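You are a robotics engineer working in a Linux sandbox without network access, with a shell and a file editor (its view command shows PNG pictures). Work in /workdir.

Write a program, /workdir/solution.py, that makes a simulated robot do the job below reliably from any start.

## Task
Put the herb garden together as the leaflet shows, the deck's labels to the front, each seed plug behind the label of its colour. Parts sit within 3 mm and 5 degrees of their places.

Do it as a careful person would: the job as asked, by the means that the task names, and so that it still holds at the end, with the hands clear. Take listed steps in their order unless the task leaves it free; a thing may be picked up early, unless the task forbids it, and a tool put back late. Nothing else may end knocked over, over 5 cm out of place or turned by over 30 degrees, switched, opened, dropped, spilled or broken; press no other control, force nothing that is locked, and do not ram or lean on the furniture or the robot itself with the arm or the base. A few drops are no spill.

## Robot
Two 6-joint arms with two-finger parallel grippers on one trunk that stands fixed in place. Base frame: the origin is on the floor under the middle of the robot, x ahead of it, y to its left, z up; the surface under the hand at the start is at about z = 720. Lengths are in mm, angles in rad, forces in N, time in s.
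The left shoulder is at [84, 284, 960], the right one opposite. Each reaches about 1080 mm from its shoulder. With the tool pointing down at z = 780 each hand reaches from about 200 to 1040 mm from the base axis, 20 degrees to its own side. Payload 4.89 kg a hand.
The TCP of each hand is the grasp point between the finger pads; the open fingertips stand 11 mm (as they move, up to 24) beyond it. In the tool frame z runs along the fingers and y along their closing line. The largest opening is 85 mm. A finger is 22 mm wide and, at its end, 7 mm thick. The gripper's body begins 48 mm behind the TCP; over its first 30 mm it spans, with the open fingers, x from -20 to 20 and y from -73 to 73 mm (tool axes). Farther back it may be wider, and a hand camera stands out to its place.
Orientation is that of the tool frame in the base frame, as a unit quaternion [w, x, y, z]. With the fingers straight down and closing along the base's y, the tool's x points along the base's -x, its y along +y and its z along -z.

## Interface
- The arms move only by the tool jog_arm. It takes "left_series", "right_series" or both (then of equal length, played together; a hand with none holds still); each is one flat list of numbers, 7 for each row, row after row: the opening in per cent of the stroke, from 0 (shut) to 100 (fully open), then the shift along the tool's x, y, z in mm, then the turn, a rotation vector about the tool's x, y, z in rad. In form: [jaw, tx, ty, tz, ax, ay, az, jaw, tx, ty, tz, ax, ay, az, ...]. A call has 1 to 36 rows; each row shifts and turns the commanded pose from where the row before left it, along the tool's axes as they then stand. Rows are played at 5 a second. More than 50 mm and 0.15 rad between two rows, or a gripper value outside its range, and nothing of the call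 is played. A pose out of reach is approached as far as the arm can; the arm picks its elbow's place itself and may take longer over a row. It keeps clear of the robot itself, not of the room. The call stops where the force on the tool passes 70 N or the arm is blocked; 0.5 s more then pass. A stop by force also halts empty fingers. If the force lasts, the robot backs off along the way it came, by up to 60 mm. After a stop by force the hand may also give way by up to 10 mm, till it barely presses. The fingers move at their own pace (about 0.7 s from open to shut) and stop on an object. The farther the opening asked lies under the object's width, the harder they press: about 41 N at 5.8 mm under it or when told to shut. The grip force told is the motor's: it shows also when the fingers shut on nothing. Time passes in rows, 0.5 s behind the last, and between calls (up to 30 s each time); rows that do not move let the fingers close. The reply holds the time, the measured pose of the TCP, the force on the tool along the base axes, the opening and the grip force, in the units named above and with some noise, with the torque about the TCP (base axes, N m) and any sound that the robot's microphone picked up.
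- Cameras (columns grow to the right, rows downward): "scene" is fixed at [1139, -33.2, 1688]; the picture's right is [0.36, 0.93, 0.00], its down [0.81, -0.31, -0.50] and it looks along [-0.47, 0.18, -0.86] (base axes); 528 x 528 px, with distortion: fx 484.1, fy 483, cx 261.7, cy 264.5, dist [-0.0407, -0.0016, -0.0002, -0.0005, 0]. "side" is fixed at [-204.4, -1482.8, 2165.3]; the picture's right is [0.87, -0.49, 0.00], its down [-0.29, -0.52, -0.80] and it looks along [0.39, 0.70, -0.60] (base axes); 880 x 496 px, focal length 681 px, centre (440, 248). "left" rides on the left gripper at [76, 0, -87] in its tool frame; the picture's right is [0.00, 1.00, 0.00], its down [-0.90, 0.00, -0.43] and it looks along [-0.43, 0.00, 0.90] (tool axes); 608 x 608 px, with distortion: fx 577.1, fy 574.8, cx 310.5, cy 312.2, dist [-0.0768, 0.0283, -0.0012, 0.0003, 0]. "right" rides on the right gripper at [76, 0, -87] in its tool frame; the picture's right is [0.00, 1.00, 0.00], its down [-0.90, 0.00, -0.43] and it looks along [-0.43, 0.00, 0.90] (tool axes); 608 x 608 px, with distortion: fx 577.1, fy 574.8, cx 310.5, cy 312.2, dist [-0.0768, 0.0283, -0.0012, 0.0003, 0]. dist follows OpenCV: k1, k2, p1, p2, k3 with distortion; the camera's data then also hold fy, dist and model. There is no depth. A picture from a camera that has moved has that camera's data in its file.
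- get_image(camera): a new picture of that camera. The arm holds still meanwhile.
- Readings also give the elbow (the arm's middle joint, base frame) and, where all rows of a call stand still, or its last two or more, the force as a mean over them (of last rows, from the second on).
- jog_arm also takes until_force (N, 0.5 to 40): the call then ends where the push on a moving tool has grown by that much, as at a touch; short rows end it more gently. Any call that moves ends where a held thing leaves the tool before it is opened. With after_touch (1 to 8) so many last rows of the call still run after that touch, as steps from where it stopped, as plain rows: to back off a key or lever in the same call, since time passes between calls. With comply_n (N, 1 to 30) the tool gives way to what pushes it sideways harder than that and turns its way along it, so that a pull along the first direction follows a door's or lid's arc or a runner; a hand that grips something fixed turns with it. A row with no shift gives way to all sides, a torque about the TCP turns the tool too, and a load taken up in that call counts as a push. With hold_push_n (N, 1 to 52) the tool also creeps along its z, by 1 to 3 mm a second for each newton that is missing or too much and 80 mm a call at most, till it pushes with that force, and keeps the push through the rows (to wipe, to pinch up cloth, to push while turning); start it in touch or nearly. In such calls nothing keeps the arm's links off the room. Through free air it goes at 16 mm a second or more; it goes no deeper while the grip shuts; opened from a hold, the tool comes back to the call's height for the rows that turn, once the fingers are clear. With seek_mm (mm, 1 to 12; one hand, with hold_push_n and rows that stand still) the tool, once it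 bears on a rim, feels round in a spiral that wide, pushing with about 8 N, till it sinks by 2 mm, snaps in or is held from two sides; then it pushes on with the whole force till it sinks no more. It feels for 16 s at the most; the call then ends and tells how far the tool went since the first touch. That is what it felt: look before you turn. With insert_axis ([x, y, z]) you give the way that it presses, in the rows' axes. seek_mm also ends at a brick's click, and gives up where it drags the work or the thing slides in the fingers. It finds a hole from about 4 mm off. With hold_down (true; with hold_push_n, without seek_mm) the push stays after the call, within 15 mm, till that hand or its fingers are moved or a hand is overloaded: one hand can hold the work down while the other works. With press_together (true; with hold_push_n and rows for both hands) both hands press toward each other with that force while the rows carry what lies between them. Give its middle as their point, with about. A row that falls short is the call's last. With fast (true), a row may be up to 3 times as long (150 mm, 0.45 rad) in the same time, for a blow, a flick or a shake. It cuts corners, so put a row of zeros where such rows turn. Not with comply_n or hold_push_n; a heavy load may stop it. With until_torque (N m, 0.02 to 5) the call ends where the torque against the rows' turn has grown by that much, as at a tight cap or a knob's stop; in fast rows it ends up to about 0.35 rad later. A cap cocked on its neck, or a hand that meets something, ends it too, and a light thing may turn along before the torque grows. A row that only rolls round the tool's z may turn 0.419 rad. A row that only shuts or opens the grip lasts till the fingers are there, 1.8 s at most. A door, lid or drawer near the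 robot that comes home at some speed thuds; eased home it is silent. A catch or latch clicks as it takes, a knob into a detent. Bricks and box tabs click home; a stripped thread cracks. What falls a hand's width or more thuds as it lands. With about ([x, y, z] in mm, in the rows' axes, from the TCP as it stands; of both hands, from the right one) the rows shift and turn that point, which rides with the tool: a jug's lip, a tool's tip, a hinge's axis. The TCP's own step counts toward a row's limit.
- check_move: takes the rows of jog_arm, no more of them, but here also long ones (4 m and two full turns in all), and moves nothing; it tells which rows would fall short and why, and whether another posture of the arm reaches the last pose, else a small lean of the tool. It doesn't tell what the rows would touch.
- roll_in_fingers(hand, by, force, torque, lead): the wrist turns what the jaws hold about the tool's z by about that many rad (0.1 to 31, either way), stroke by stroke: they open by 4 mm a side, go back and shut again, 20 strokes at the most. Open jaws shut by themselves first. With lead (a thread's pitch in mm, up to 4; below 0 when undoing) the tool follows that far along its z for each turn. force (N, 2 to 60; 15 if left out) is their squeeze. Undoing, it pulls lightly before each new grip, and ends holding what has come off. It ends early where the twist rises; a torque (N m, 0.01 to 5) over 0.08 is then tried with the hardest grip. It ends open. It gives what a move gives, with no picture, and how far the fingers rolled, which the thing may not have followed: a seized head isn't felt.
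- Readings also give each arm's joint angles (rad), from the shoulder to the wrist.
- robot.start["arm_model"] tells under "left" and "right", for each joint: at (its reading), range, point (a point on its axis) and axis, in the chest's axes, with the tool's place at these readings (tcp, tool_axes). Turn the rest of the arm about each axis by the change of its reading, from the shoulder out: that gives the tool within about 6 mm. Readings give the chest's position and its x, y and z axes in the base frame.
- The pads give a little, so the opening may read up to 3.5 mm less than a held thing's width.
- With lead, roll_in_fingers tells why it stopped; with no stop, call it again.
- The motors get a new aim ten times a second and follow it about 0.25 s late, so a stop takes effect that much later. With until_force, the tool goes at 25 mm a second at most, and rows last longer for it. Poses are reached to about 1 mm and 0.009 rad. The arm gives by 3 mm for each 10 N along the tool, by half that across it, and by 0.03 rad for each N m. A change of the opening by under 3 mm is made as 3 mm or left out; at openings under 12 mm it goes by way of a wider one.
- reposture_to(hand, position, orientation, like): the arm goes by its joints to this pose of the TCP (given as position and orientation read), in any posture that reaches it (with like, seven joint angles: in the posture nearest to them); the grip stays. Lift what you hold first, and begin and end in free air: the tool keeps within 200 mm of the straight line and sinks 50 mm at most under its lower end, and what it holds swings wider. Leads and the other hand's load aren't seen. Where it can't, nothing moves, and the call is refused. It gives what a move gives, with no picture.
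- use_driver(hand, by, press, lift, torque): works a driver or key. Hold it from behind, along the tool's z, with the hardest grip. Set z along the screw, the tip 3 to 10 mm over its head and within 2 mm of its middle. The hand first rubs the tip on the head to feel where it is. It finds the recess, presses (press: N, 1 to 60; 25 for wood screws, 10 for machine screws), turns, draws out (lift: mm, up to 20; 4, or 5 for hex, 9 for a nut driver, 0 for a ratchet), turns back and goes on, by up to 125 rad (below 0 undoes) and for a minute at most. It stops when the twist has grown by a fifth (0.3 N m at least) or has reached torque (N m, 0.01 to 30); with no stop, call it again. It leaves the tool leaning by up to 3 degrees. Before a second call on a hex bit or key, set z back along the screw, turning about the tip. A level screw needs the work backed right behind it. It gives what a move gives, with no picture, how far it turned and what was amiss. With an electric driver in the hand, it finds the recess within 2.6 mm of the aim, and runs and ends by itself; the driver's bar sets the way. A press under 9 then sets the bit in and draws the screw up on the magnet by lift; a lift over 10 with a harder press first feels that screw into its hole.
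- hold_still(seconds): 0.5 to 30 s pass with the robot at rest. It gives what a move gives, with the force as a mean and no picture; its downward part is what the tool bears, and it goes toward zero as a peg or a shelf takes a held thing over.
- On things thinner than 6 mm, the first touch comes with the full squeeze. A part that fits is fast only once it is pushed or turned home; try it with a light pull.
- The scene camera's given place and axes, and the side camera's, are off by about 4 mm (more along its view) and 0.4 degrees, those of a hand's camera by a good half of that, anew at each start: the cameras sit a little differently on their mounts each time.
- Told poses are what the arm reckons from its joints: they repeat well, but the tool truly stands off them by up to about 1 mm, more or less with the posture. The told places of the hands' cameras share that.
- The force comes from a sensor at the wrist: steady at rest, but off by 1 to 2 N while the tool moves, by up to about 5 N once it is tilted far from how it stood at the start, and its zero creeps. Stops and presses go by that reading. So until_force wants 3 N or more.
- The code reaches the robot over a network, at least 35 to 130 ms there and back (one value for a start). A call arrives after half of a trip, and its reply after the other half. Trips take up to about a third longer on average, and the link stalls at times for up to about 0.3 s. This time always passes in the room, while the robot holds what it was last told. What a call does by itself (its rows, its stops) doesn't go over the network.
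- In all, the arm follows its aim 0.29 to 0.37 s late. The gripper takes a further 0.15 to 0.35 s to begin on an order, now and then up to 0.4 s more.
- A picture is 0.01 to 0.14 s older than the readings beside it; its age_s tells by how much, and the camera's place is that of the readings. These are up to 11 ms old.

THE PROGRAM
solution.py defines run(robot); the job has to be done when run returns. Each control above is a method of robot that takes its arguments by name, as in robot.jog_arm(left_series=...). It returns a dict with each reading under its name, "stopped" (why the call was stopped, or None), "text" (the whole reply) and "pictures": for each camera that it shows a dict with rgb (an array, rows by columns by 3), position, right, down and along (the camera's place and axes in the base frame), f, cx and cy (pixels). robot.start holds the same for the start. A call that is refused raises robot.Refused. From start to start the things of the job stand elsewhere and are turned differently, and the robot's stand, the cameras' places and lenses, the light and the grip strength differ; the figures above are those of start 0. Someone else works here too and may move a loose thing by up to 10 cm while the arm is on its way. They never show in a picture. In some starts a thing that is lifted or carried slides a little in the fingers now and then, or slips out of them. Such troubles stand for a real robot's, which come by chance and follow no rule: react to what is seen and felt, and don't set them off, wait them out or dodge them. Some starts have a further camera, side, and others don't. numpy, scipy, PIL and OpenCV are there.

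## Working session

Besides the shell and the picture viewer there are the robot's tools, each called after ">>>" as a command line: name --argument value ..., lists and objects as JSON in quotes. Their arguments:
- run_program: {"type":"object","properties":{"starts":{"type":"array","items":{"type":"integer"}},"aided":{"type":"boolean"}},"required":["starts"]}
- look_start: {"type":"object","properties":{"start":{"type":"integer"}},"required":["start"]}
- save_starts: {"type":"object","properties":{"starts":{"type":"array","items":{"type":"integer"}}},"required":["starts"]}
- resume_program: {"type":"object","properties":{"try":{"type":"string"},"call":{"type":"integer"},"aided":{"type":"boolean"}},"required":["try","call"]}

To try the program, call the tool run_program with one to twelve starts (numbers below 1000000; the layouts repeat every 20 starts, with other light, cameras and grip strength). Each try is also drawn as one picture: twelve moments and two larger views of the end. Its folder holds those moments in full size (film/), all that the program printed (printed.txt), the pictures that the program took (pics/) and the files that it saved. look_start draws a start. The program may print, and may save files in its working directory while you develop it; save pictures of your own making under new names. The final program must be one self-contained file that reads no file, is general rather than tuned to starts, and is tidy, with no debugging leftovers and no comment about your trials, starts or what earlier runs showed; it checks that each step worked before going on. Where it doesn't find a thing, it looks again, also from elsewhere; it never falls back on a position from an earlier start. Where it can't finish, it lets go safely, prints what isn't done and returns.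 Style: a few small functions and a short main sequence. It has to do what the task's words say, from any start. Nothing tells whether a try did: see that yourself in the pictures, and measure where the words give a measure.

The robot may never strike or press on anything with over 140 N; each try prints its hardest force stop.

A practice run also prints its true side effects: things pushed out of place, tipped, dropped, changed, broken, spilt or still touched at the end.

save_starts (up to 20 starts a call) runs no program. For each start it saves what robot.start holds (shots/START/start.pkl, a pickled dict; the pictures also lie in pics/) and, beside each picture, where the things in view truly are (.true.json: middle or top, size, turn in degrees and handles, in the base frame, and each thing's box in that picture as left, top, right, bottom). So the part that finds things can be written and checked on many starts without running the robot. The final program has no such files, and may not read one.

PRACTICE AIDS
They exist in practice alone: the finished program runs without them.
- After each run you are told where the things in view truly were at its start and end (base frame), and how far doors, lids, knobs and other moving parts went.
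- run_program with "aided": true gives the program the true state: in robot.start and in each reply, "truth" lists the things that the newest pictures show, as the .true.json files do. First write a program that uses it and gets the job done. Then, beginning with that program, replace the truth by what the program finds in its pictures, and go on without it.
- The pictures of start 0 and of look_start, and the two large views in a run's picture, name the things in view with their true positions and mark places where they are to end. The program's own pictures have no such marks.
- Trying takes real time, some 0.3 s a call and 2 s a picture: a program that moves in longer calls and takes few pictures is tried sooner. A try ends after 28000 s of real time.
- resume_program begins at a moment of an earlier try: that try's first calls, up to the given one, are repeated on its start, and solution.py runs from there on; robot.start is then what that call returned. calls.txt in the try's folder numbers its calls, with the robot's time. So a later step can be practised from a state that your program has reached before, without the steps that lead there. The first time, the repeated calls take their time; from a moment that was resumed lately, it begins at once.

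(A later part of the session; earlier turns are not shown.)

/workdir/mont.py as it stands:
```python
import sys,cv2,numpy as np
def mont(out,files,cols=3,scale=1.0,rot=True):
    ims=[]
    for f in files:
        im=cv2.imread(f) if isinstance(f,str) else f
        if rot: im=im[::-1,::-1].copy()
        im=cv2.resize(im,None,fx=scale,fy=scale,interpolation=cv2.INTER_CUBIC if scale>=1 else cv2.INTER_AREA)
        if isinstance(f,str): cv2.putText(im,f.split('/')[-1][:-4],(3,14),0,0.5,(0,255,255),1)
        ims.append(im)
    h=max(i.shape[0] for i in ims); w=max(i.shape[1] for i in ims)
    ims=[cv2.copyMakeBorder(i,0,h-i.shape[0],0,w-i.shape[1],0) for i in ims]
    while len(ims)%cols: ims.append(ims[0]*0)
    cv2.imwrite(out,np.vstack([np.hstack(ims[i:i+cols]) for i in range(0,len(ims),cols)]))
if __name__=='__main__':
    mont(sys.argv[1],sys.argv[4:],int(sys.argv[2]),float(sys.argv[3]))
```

View /workdir/v/a.png

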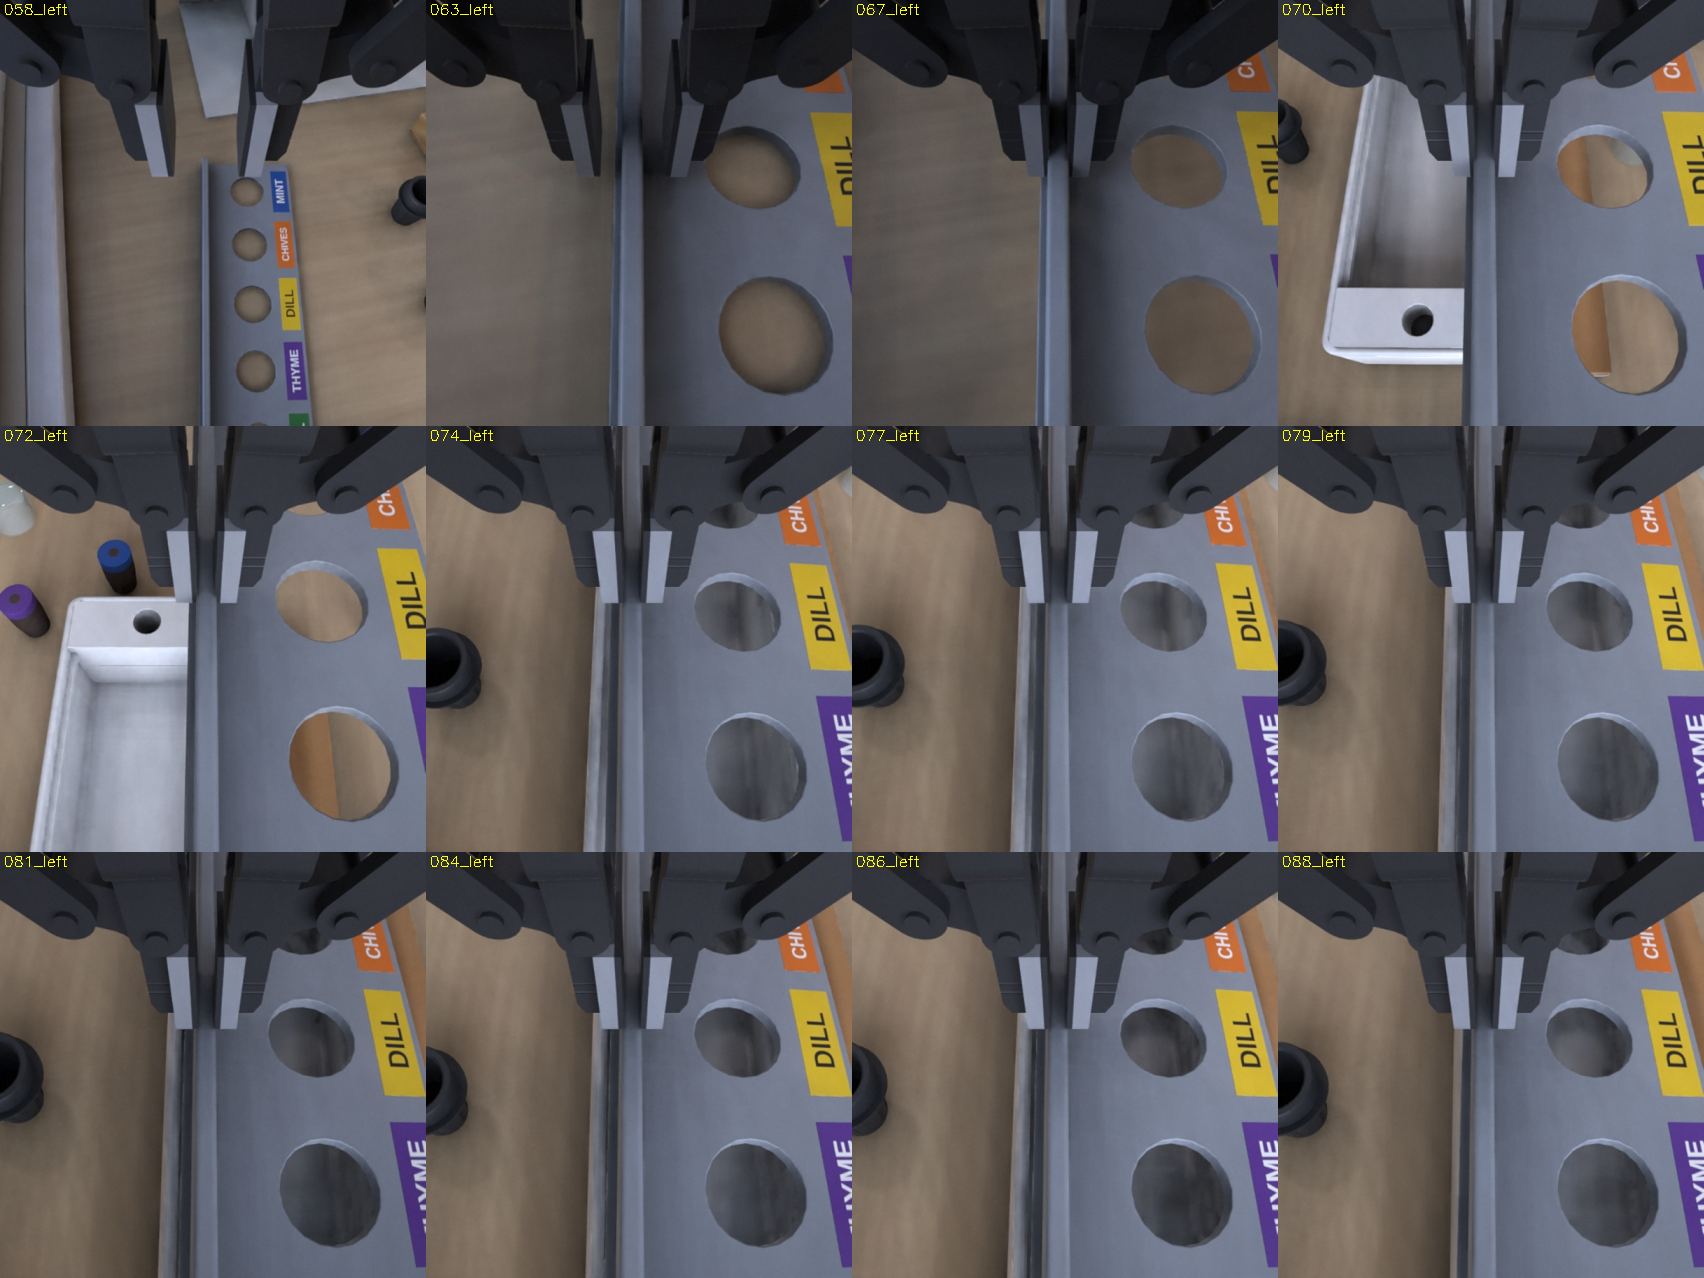

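View /workdir/v/b.png

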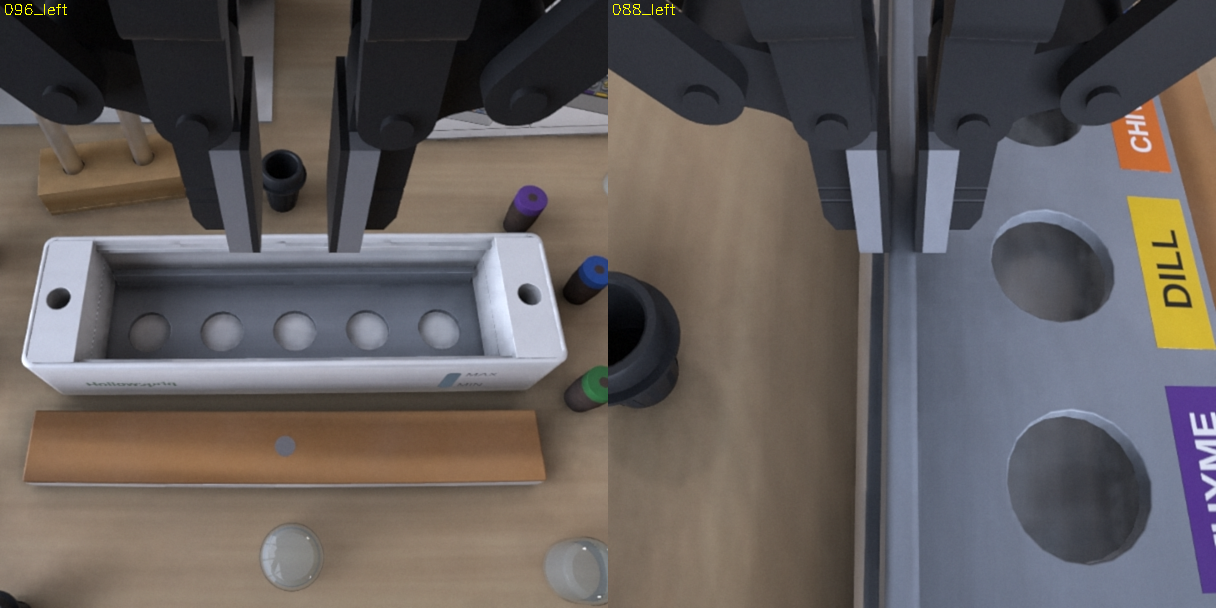

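```bash
cd /workdir; cat dev.py; cat build.py; cat devhooks.py
```

```text
import pickle,glob,sys,time
for f in sorted(glob.glob('src/*.py')): exec(compile(open(f).read(),f,'exec'))
from mont import mont
np.set_printoptions(precision=2,suppress=True,linewidth=200)
def load(i):
    d=pickle.load(open(f'runs/005_start{i}/log.pkl','rb'))
    for l in d['log']:
        v=l['view']=View(l['pic']); T=shift(*l['pos']); T[:3,:3]=l['rot']; l['tool']=T; v.tool=T
        v.hide([apply(T,p) for p in finger_boxes(l['width'],3)])
    return d
def draw(view,shape,pose,im=None,reach=4):
    im=np.uint8(view.rgb[...,::-1]*(0.6+0.4*view.clear[...,None])).copy() if im is None else im
    e=find_edges(view,shape,pose,reach)
    if len(e.points):
      for p,s,m in zip(view.project(apply(pose,e.points)),e.strength,misfit(view,e,pose)):
        cv2.circle(im,tuple(int(round(c)) for c in p),0,(0,255,0) if s>.5 and abs(m)<2 else (0,0,255),1)
    return im
def dimfit(make,p0,cases,spread,prior=None,reach=4,it=4):
    """cases: list of (views,pose,extra). global dims fit w/ per-case pose marginalised"""
    p=np.array(p0,float); poses=[c[1] for c in cases]; spread=np.array(spread,float); fr=np.flatnonzero(spread)
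    for k in range(it):
        H=np.eye(len(p))*0.1; g=np.zeros(len(p)); sc=[]
        for j,(vs,P0,ex) in enumerate(cases):
            sh=make(p,ex); f=fit(vs,sh,P0,spread,10); P=poses[j]=f.pose; sc.append(f.score); Js=[];rs=[];ws=[]
            for v in vs:
                e=find_edges(v,sh,P,reach)
                if not len(e.points): continue
                r=misfit(v,e,P); J=[]
                base=v.project(apply(P,e.points))
                def dist(s2):
                    o=np.zeros(len(r))
                    for ix in set(e.piece):
                        W=apply(P,s2[ix].points); c=W[hull_of(v.flat(W)*1000)]; c=np.vstack([c,c[:1]]); c=np.vstack([np.linspace(a,b,max(1,int(norm(a-b)/4)),endpoint=False) for a,b in zip(c,c[1:])])
                        poly=np.float32(v.project(c))
                        for n in np.flatnonzero(e.piece==ix): o[n]=cv2.pointPolygonTest(poly,tuple(map(float,base[n])),True)
                    return o
                d0=dist(sh)
                for u in np.eye(len(p)): J.append((dist(make(p+0.3*u,ex))-d0)/0.3)
                F=shift(*place_of(P))
                for u in np.eye(6)[fr]: J.append((misfit(v,e,F@nudge(0.01*u)@inverse(F)@P)-r)/0.01)
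                Js.append(np.array(J)); rs.append(r); ws.append(e.strength/(1+(r/1.5)**2)**2/4)
            if not Js: continue
            J=np.hstack(Js); r=np.concatenate(rs); w=np.concatenate(ws); A=(J*w)@J.T; b=(J*w)@r; n=len(p)
            st=np.r_[place_of(P)-place_of(P0),0,0,0][fr]; b[n:]+=st/spread[fr]**2
            C=A[:n,n:]@inverse(A[n:,n:]+np.diag(spread[fr]**-2.)); H+=A[:n,:n]-C@A[n:,:n]; g+=b[:n]-C@b[n:]
        p-=np.linalg.solve(H,g); print(p,'score %.2f'%np.mean(sc))
    return p,poses
def loadcal(i):
    cal=pickle.load(open('cal.pkl','rb')); d=load(i)
    for l in d['log']: l['view'].pose=l['view'].told@nudge(cal[i,l['side']])
    return d
import json
KINDS={k.name:k for k in (TANK,DECK,LAMP,STAND,POT,DOME,POST,*PLUGS.values())}
def log(*a): print(*a)
def p6(T): return np.r_[place_of(T), np.degrees(cv2.Rodrigues(T[:3, :3])[0].ravel())]
def shots(run): return pickle.load(open(f'runs/{run}/state.pkl','rb'))[1]
def shot(run,n,S=None,final=True):
    S=S or shots(run); s=S[n]; f=sorted(glob.glob(f'runs/{run}/pics/*.png'),key=lambda f:int(f.split('/')[-1].split('_')[0]))[list(S).index(n)-len(S)][:-4]
    p=json.load(open(f+'.json')); p['rgb']=cv2.imread(f+'.png')[...,::-1]; v=View(p); v.raw=p['rgb'][...,::-1].copy()
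    v.pose=v.told@([x['mount'] for x in S.values() if x['side']==s['side']][-1] if final else s['mount'])
    v.hide([apply(s['tool'],q) for q in finger_boxes(s['width'],1.5)],4); v.info=s; v.tool=s['tool']; return v
def plane(v,P,rx,ry,res,grid=5,gain=1.3):
    X,Y=np.meshgrid(np.arange(rx[0],rx[1],res),np.arange(ry[1],ry[0],-res))
    m=np.float32(v.project(apply(P,np.stack([X,Y,0*X],-1)))); im=cv2.remap(v.raw,m[...,0],m[...,1],cv2.INTER_CUBIC)
    im=(255*(im/255.)**(1/gain)).astype(np.uint8); ov=im.copy()
    xs=range(int(np.ceil(rx[0]/grid))*grid,int(rx[1]),grid); ys=range(int(np.ceil(ry[0]/grid))*grid,int(ry[1]),grid)
    for x in xs: u=int(round((x-rx[0])/res)); cv2.line(ov,(u,0),(u,9999),(0,255,255),1)
    for y in ys: u=int(round((ry[1]-y)/res)); cv2.line(ov,(0,u),(9999,u),(0,255,255),1)
    im=cv2.addWeighted(im,0.8,ov,0.2,0)
    for x in xs: cv2.putText(im,str(x),(int((x-rx[0])/res)+1,10),0,0.35,(0,0,255),1)
    for y in ys: cv2.putText(im,str(y),(1,int((ry[1]-y)/res)-1),0,0.35,(0,0,255),1)
    return im
"""build.py [tail.py]  -> solution.py ; 'final' strips log lines"""
import sys,glob,re
s=''.join(open(f).read() for f in sorted(glob.glob('src/*.py')))
if sys.argv[1:]==['final']:
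    s=re.sub(r'(?m)^ *log\(.*\n','',s)
else:
    s+='\n'+open('devhooks.py').read()+''.join('\n'+open(f).read() for f in sys.argv[1:])
open('solution.py','w').write(s); compile(s,'solution.py','exec'); print(len(s.splitlines()),'lines')
import pickle, traceback
np.set_printoptions(precision=2, suppress=True, linewidth=250)
STATE = {'n': 0, 't': 0}
def p6(T): return np.r_[place_of(T), np.degrees(cv2.Rodrigues(T[:3, :3])[0].ravel())]
def log(*a):
    if not a: return
    a = [p6(x) if getattr(x, 'shape', 0) == (4, 4) else round(float(x), 2) if isinstance(x, (float, np.floating)) else x for x in a]
    with open('log.txt', 'a') as f: print(f"[{STATE['n']} {STATE['t']:.0f}s]", *(' '.join(str(x).split()) for x in a), file=f)
class Spy:
    def __init__(s, robot): s.r = robot; s.start = robot.start; s.Refused = robot.Refused
    def __getattr__(s, name):
        def call(**kw):
            r = getattr(s.r, name)(**kw); STATE['n'] += 1; STATE['t'] = r.get('clock', STATE['t']); STATE['last'] = r; STATE['truth'] = r.get('truth') if name == 'get_image' else STATE.get('truth')
            with open('calls_full.txt', 'a') as f:
                print(STATE['n'], name, {k: (len(v) // 7 if 'series' in k else v) for k, v in kw.items()}, r.get('stopped'), '|', ' ; '.join(l.replace('left_', '').replace('right_', '') for l in r['text'].splitlines() if not l.startswith(('chest', 'right' if 'left_series' in kw else 'left')) and 'elbow' not in l and 'orientation' not in l and 'stops so' not in l and 'joint' not in l and name != 'get_image'), file=f)
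            return r
        return call
_look = Hand.look
SHOTS = {}
def _spy_look(self):
    v = _look(self)
    SHOTS[STATE['n']] = dict(side=self.side, tool=self.pose, width=self.width, mount=self.mount, hold=self.hold, load=self.load and self.load.kind.name,
                             things=[(t.kind.name, t.pose, t.home) for t in STATE['bench'].things], truth=STATE.get('truth'))
    return v
Hand.look = _spy_look
_init = Bench.__init__
def _spy_init(self, robot):
    _init(self, Spy(robot)); STATE['bench'] = self
Bench.__init__ = _spy_init
KINDS = {k.name: k for k in (TANK, DECK, LAMP, STAND, POT, DOME, POST, *PLUGS.values())}
SNAPS = {}
def snap(tag=''):
    b = STATE['bench']
    SNAPS[STATE['n']] = dict(things=[(t.kind.name, t.pose, t.home) for t in b.things], back=b.back, wall=b.wall, near=b.near, edge=b.edge,
        hands=[(h.mount, h.jaw, h.hold, b.things.index(h.load) if h.load else None) for h in b.hands])
    return 'SNAP ' + tag
def off_truth(kind, pose):
    c = apply(pose, (0, 0, kind.height / 2)); ts = [t for t in STATE.get('truth') or [] if all(w in t['name'] for w in kind.name.split())]
    if not ts: return ''
    t = min(ts, key=lambda t: norm(t['centre'] - c)); return f"truth-me {(t['centre'] - c).round(1)} tilt {t.get('tilt')}" + (f" yaw {wrap(t['yaw'] - yaw_of(pose)):.1f}" if kind.period else '')
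def restore(b, run, n):
    d = pickle.load(open(f'/workdir/runs/{run}/state.pkl', 'rb'))[0][n]; STATE['n'] = n
    b.things = []
    for name, pose, home in d['things']:
        t = Thing(KINDS[name], pose); t.home = home; b.things.append(t)
    b.tank = b.things[0]; b.ready = True; b.back, b.wall = d["back"], d["wall"]; b.near, b.edge = d.get("near", 250), d.get("edge", -450)
    for h, (m, j, hold, load) in zip(b.hands, d['hands']):
        h.mount, h.jaw, h.hold, h.load = m, j, hold, None if load is None else b.things[load]
RESUME = None
def resume(b, todo):
    if RESUME:
        restore(b, *RESUME); del todo[:sum(t.home is not None for t in b.things) - 1]
    return 'begin'
def guarded(f):
    def run(robot):
        try: f(robot)
        except Exception: log(traceback.format_exc()); print("EXC")
        pickle.dump((SNAPS, SHOTS), open('state.pkl', 'wb'))
    return run
if 'run' in globals(): run = guarded(run)
```

```bash
cd /workdir; cat runs/027_start209/printed.txt; ls runs/027_start209/pics | grep png | tr '\n' ' '; cat runs/027_start206/pics/070_left.json
```

```text
Trouble: the pot has not found its seat
Trouble: the pot has not found its seat
Trouble: the pot is no longer where it was
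Trouble: the pot is no longer where it was
Trouble: the pot is no longer where it was
Trouble: the pot is no longer where it was
Not fitted: pot, pot, pot, green plug, purple plug, yellow plug, orange plug, blue plug, dome, dome, dome, dome, dome, post, post, lamp
000_left.png 000_right.png 000_scene.png 000_side.png 004_right.png 006_right.png 009_right.png 011_right.png 015_left.png 018_left.png 020_left.png 023_left.png 026_left.png 028_left.png 031_left.png 033_left.png 036_left.png 040_right.png 042_right.png 045_right.png 047_right.png 050_right.png 052_right.png 055_right.png 059_left.png 064_left.png 068_left.png 071_left.png 073_left.png 075_left.png 078_left.png 080_left.png 082_left.png 085_left.png 087_left.png 089_left.png 097_left.png 099_left.png 104_left.png 107_left.png 110_left.png 123_left.png 128_left.png 131_left.png 133_left.png 149_left.png 153_left.png 156_left.png 159_left.png 176_left.png 178_left.png 196_left.png 198_left.png 217_left.png 219_left.png 235_left.png 238_left.png 254_left.png 256_left.png 275_left.png 277_left.png 295_left.png 297_left.png 315_left.png 328_right.png 330_right.png 332_right.png 334_right.png 337_right.png 340_left.png 342_left.png 344_left.png 346_left.png 348_left.png 351_left.png 355_left.png 358_left.png 360_left.png 365_left.png 368_left.png 374_left.png 377_left.png 385_left.png 388_left.png 394_left.png 398_left.png 404_left.png 407_left.png 413_left.png 416_left.png 422_left.png 426_left.png 431_left.png 445_right.png 447_right.png 449_right.png 451_right.png 453_right.png 456_left.png 458_left.png 460_left.png 462_left.png 464_left.png 467_left.png 469_left.png 471_left.png 473_left.png 480_right.png 482_right.png 484_right.png 486_right.png 488_right.png 491_left.png 494_left.png 496_left.png 498_left.png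 500_left.png 502_left.png 504_left.png 506_left.png 508_left.png 516_right.png 518_right.png 520_right.png 522_right.png 524_right.png 527_left.png 529_left.png 531_left.png 533_left.png 535_left.png 538_left.png 540_left.png 542_left.png 544_left.png 551_right.png 553_right.png 555_right.png 557_right.png 559_right.png 562_left.png 564_left.png 566_left.png 568_left.png 571_left.png 573_left.png 575_left.png 577_left.png 579_left.png {"position": [581.1, 222.0, 1007.1], "right": [1.0, 0.0069, -0.0003], "down": [0.0063, -0.9036, 0.4284], "along": [0.0027, -0.4284, -0.9036], "f": 577.1, "cx": 310.5, "cy": 312.2, "fy": 574.8, "dist": [-0.0768, 0.0283, -0.0012, 0.0003, 0], "model": "radial", "age_s": 0.029}
```

```bash
cd /workdir; R=runs/027_start209/pics; python3 mont.py v/a.png 5 0.6 $R/{097,099,104,107,110,123,128,131,133,149,153,156,159,176,178,196,198,217,315,351}_left.png; python3 mont.py v/b.png 5 0.6 $R/{355,358,360,365,368,374,377,385,388,431,460,462,464,467,469}_left.png
```

```text
(no output)
```

View /workdir/v/a.png

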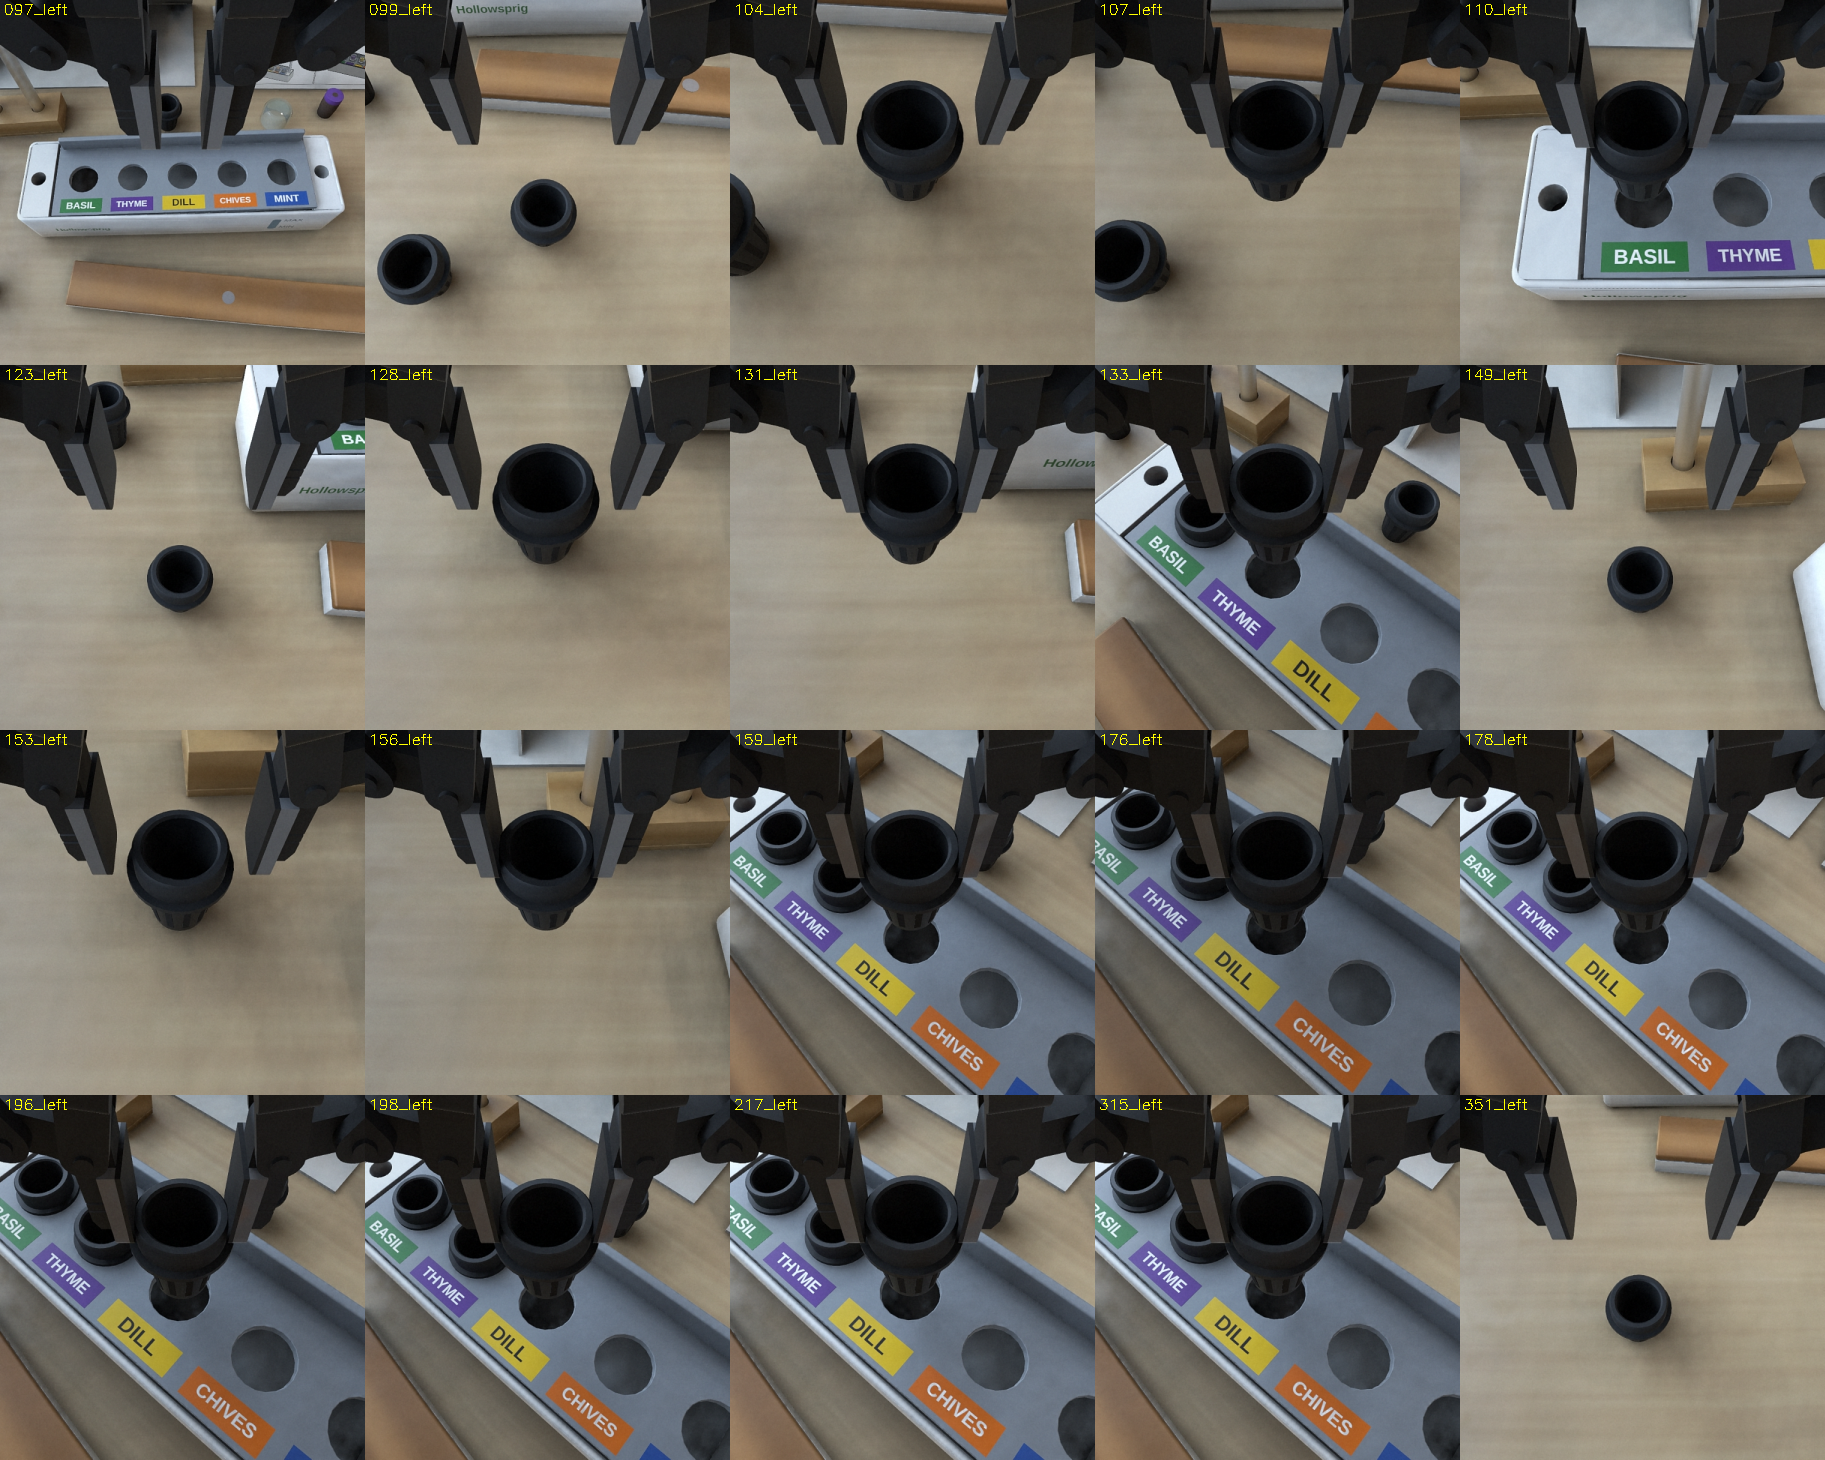

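View /workdir/v/b.png

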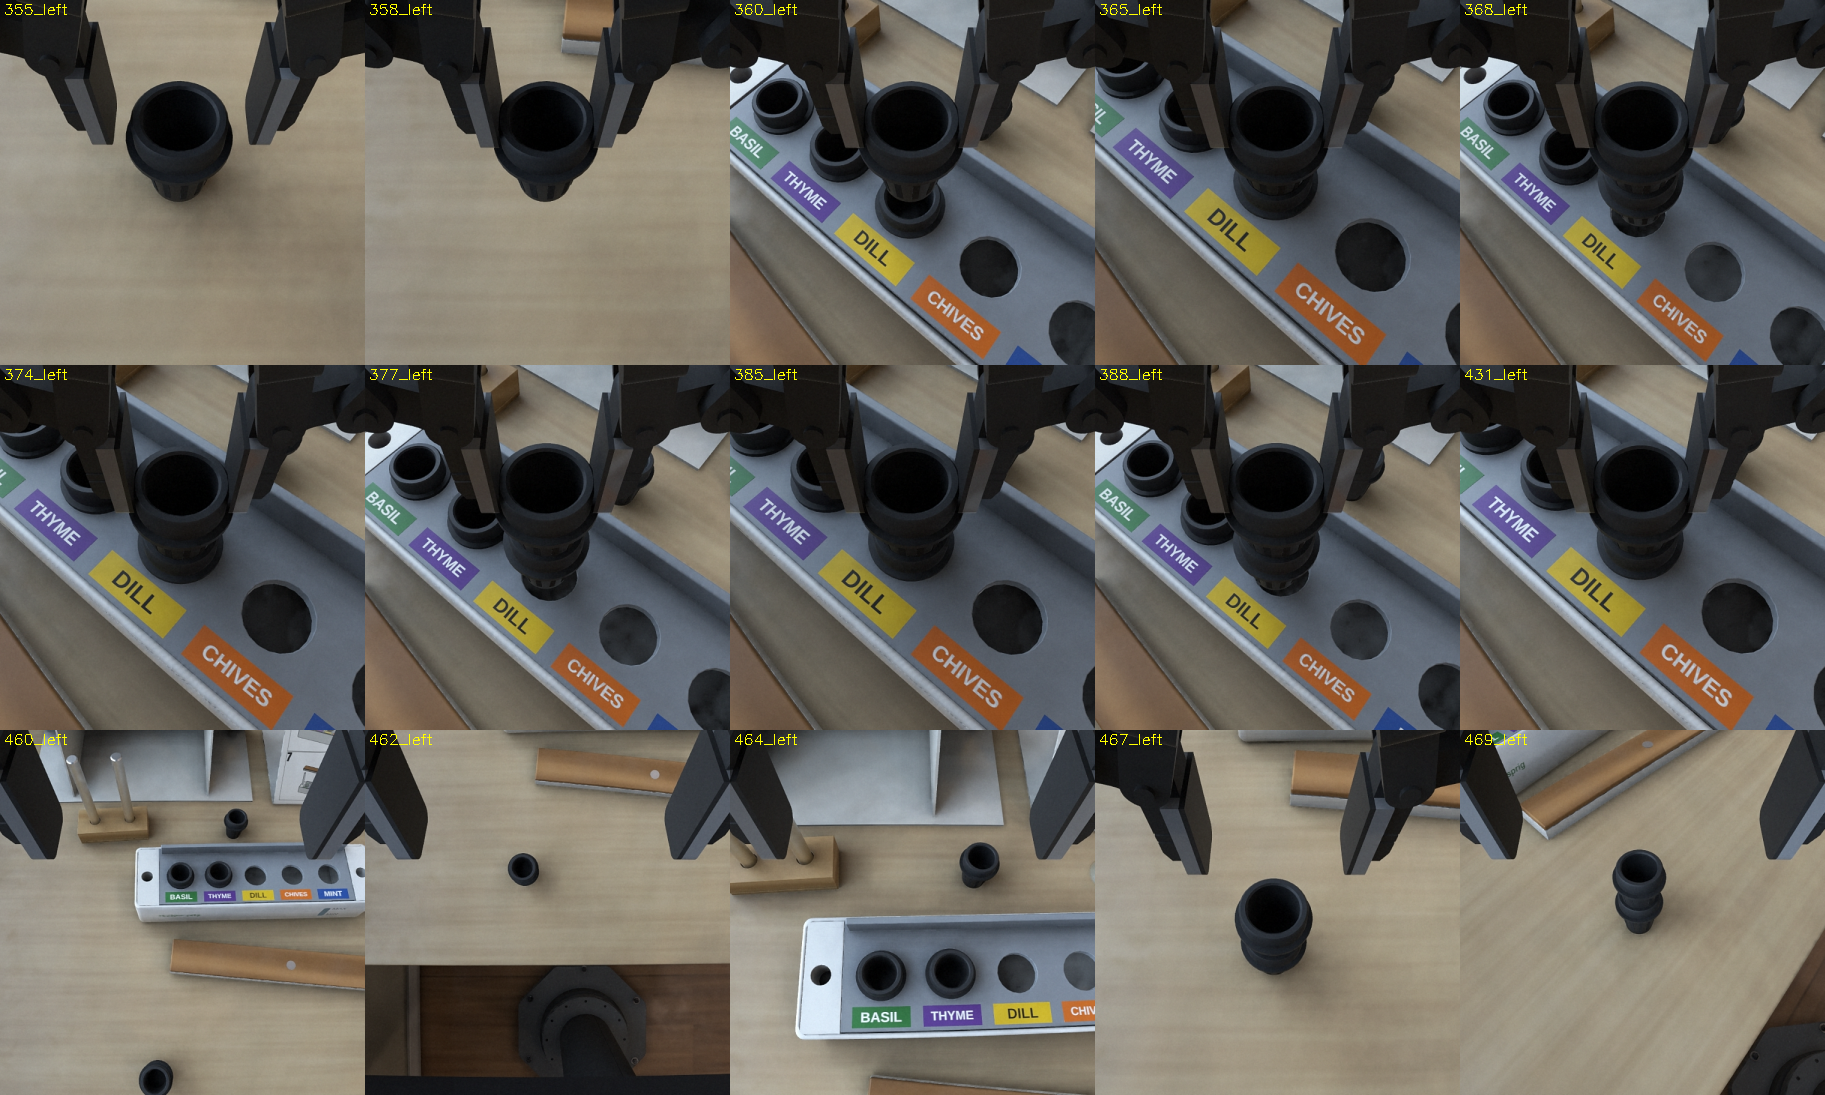

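```bash
cd /workdir; R=runs/027_start209/pics; python3 mont.py v/c.png 4 0.7 $R/{064,068,071,073,075,078,080,082,085,087,089,097}_left.png
```

```text
(no output)
```

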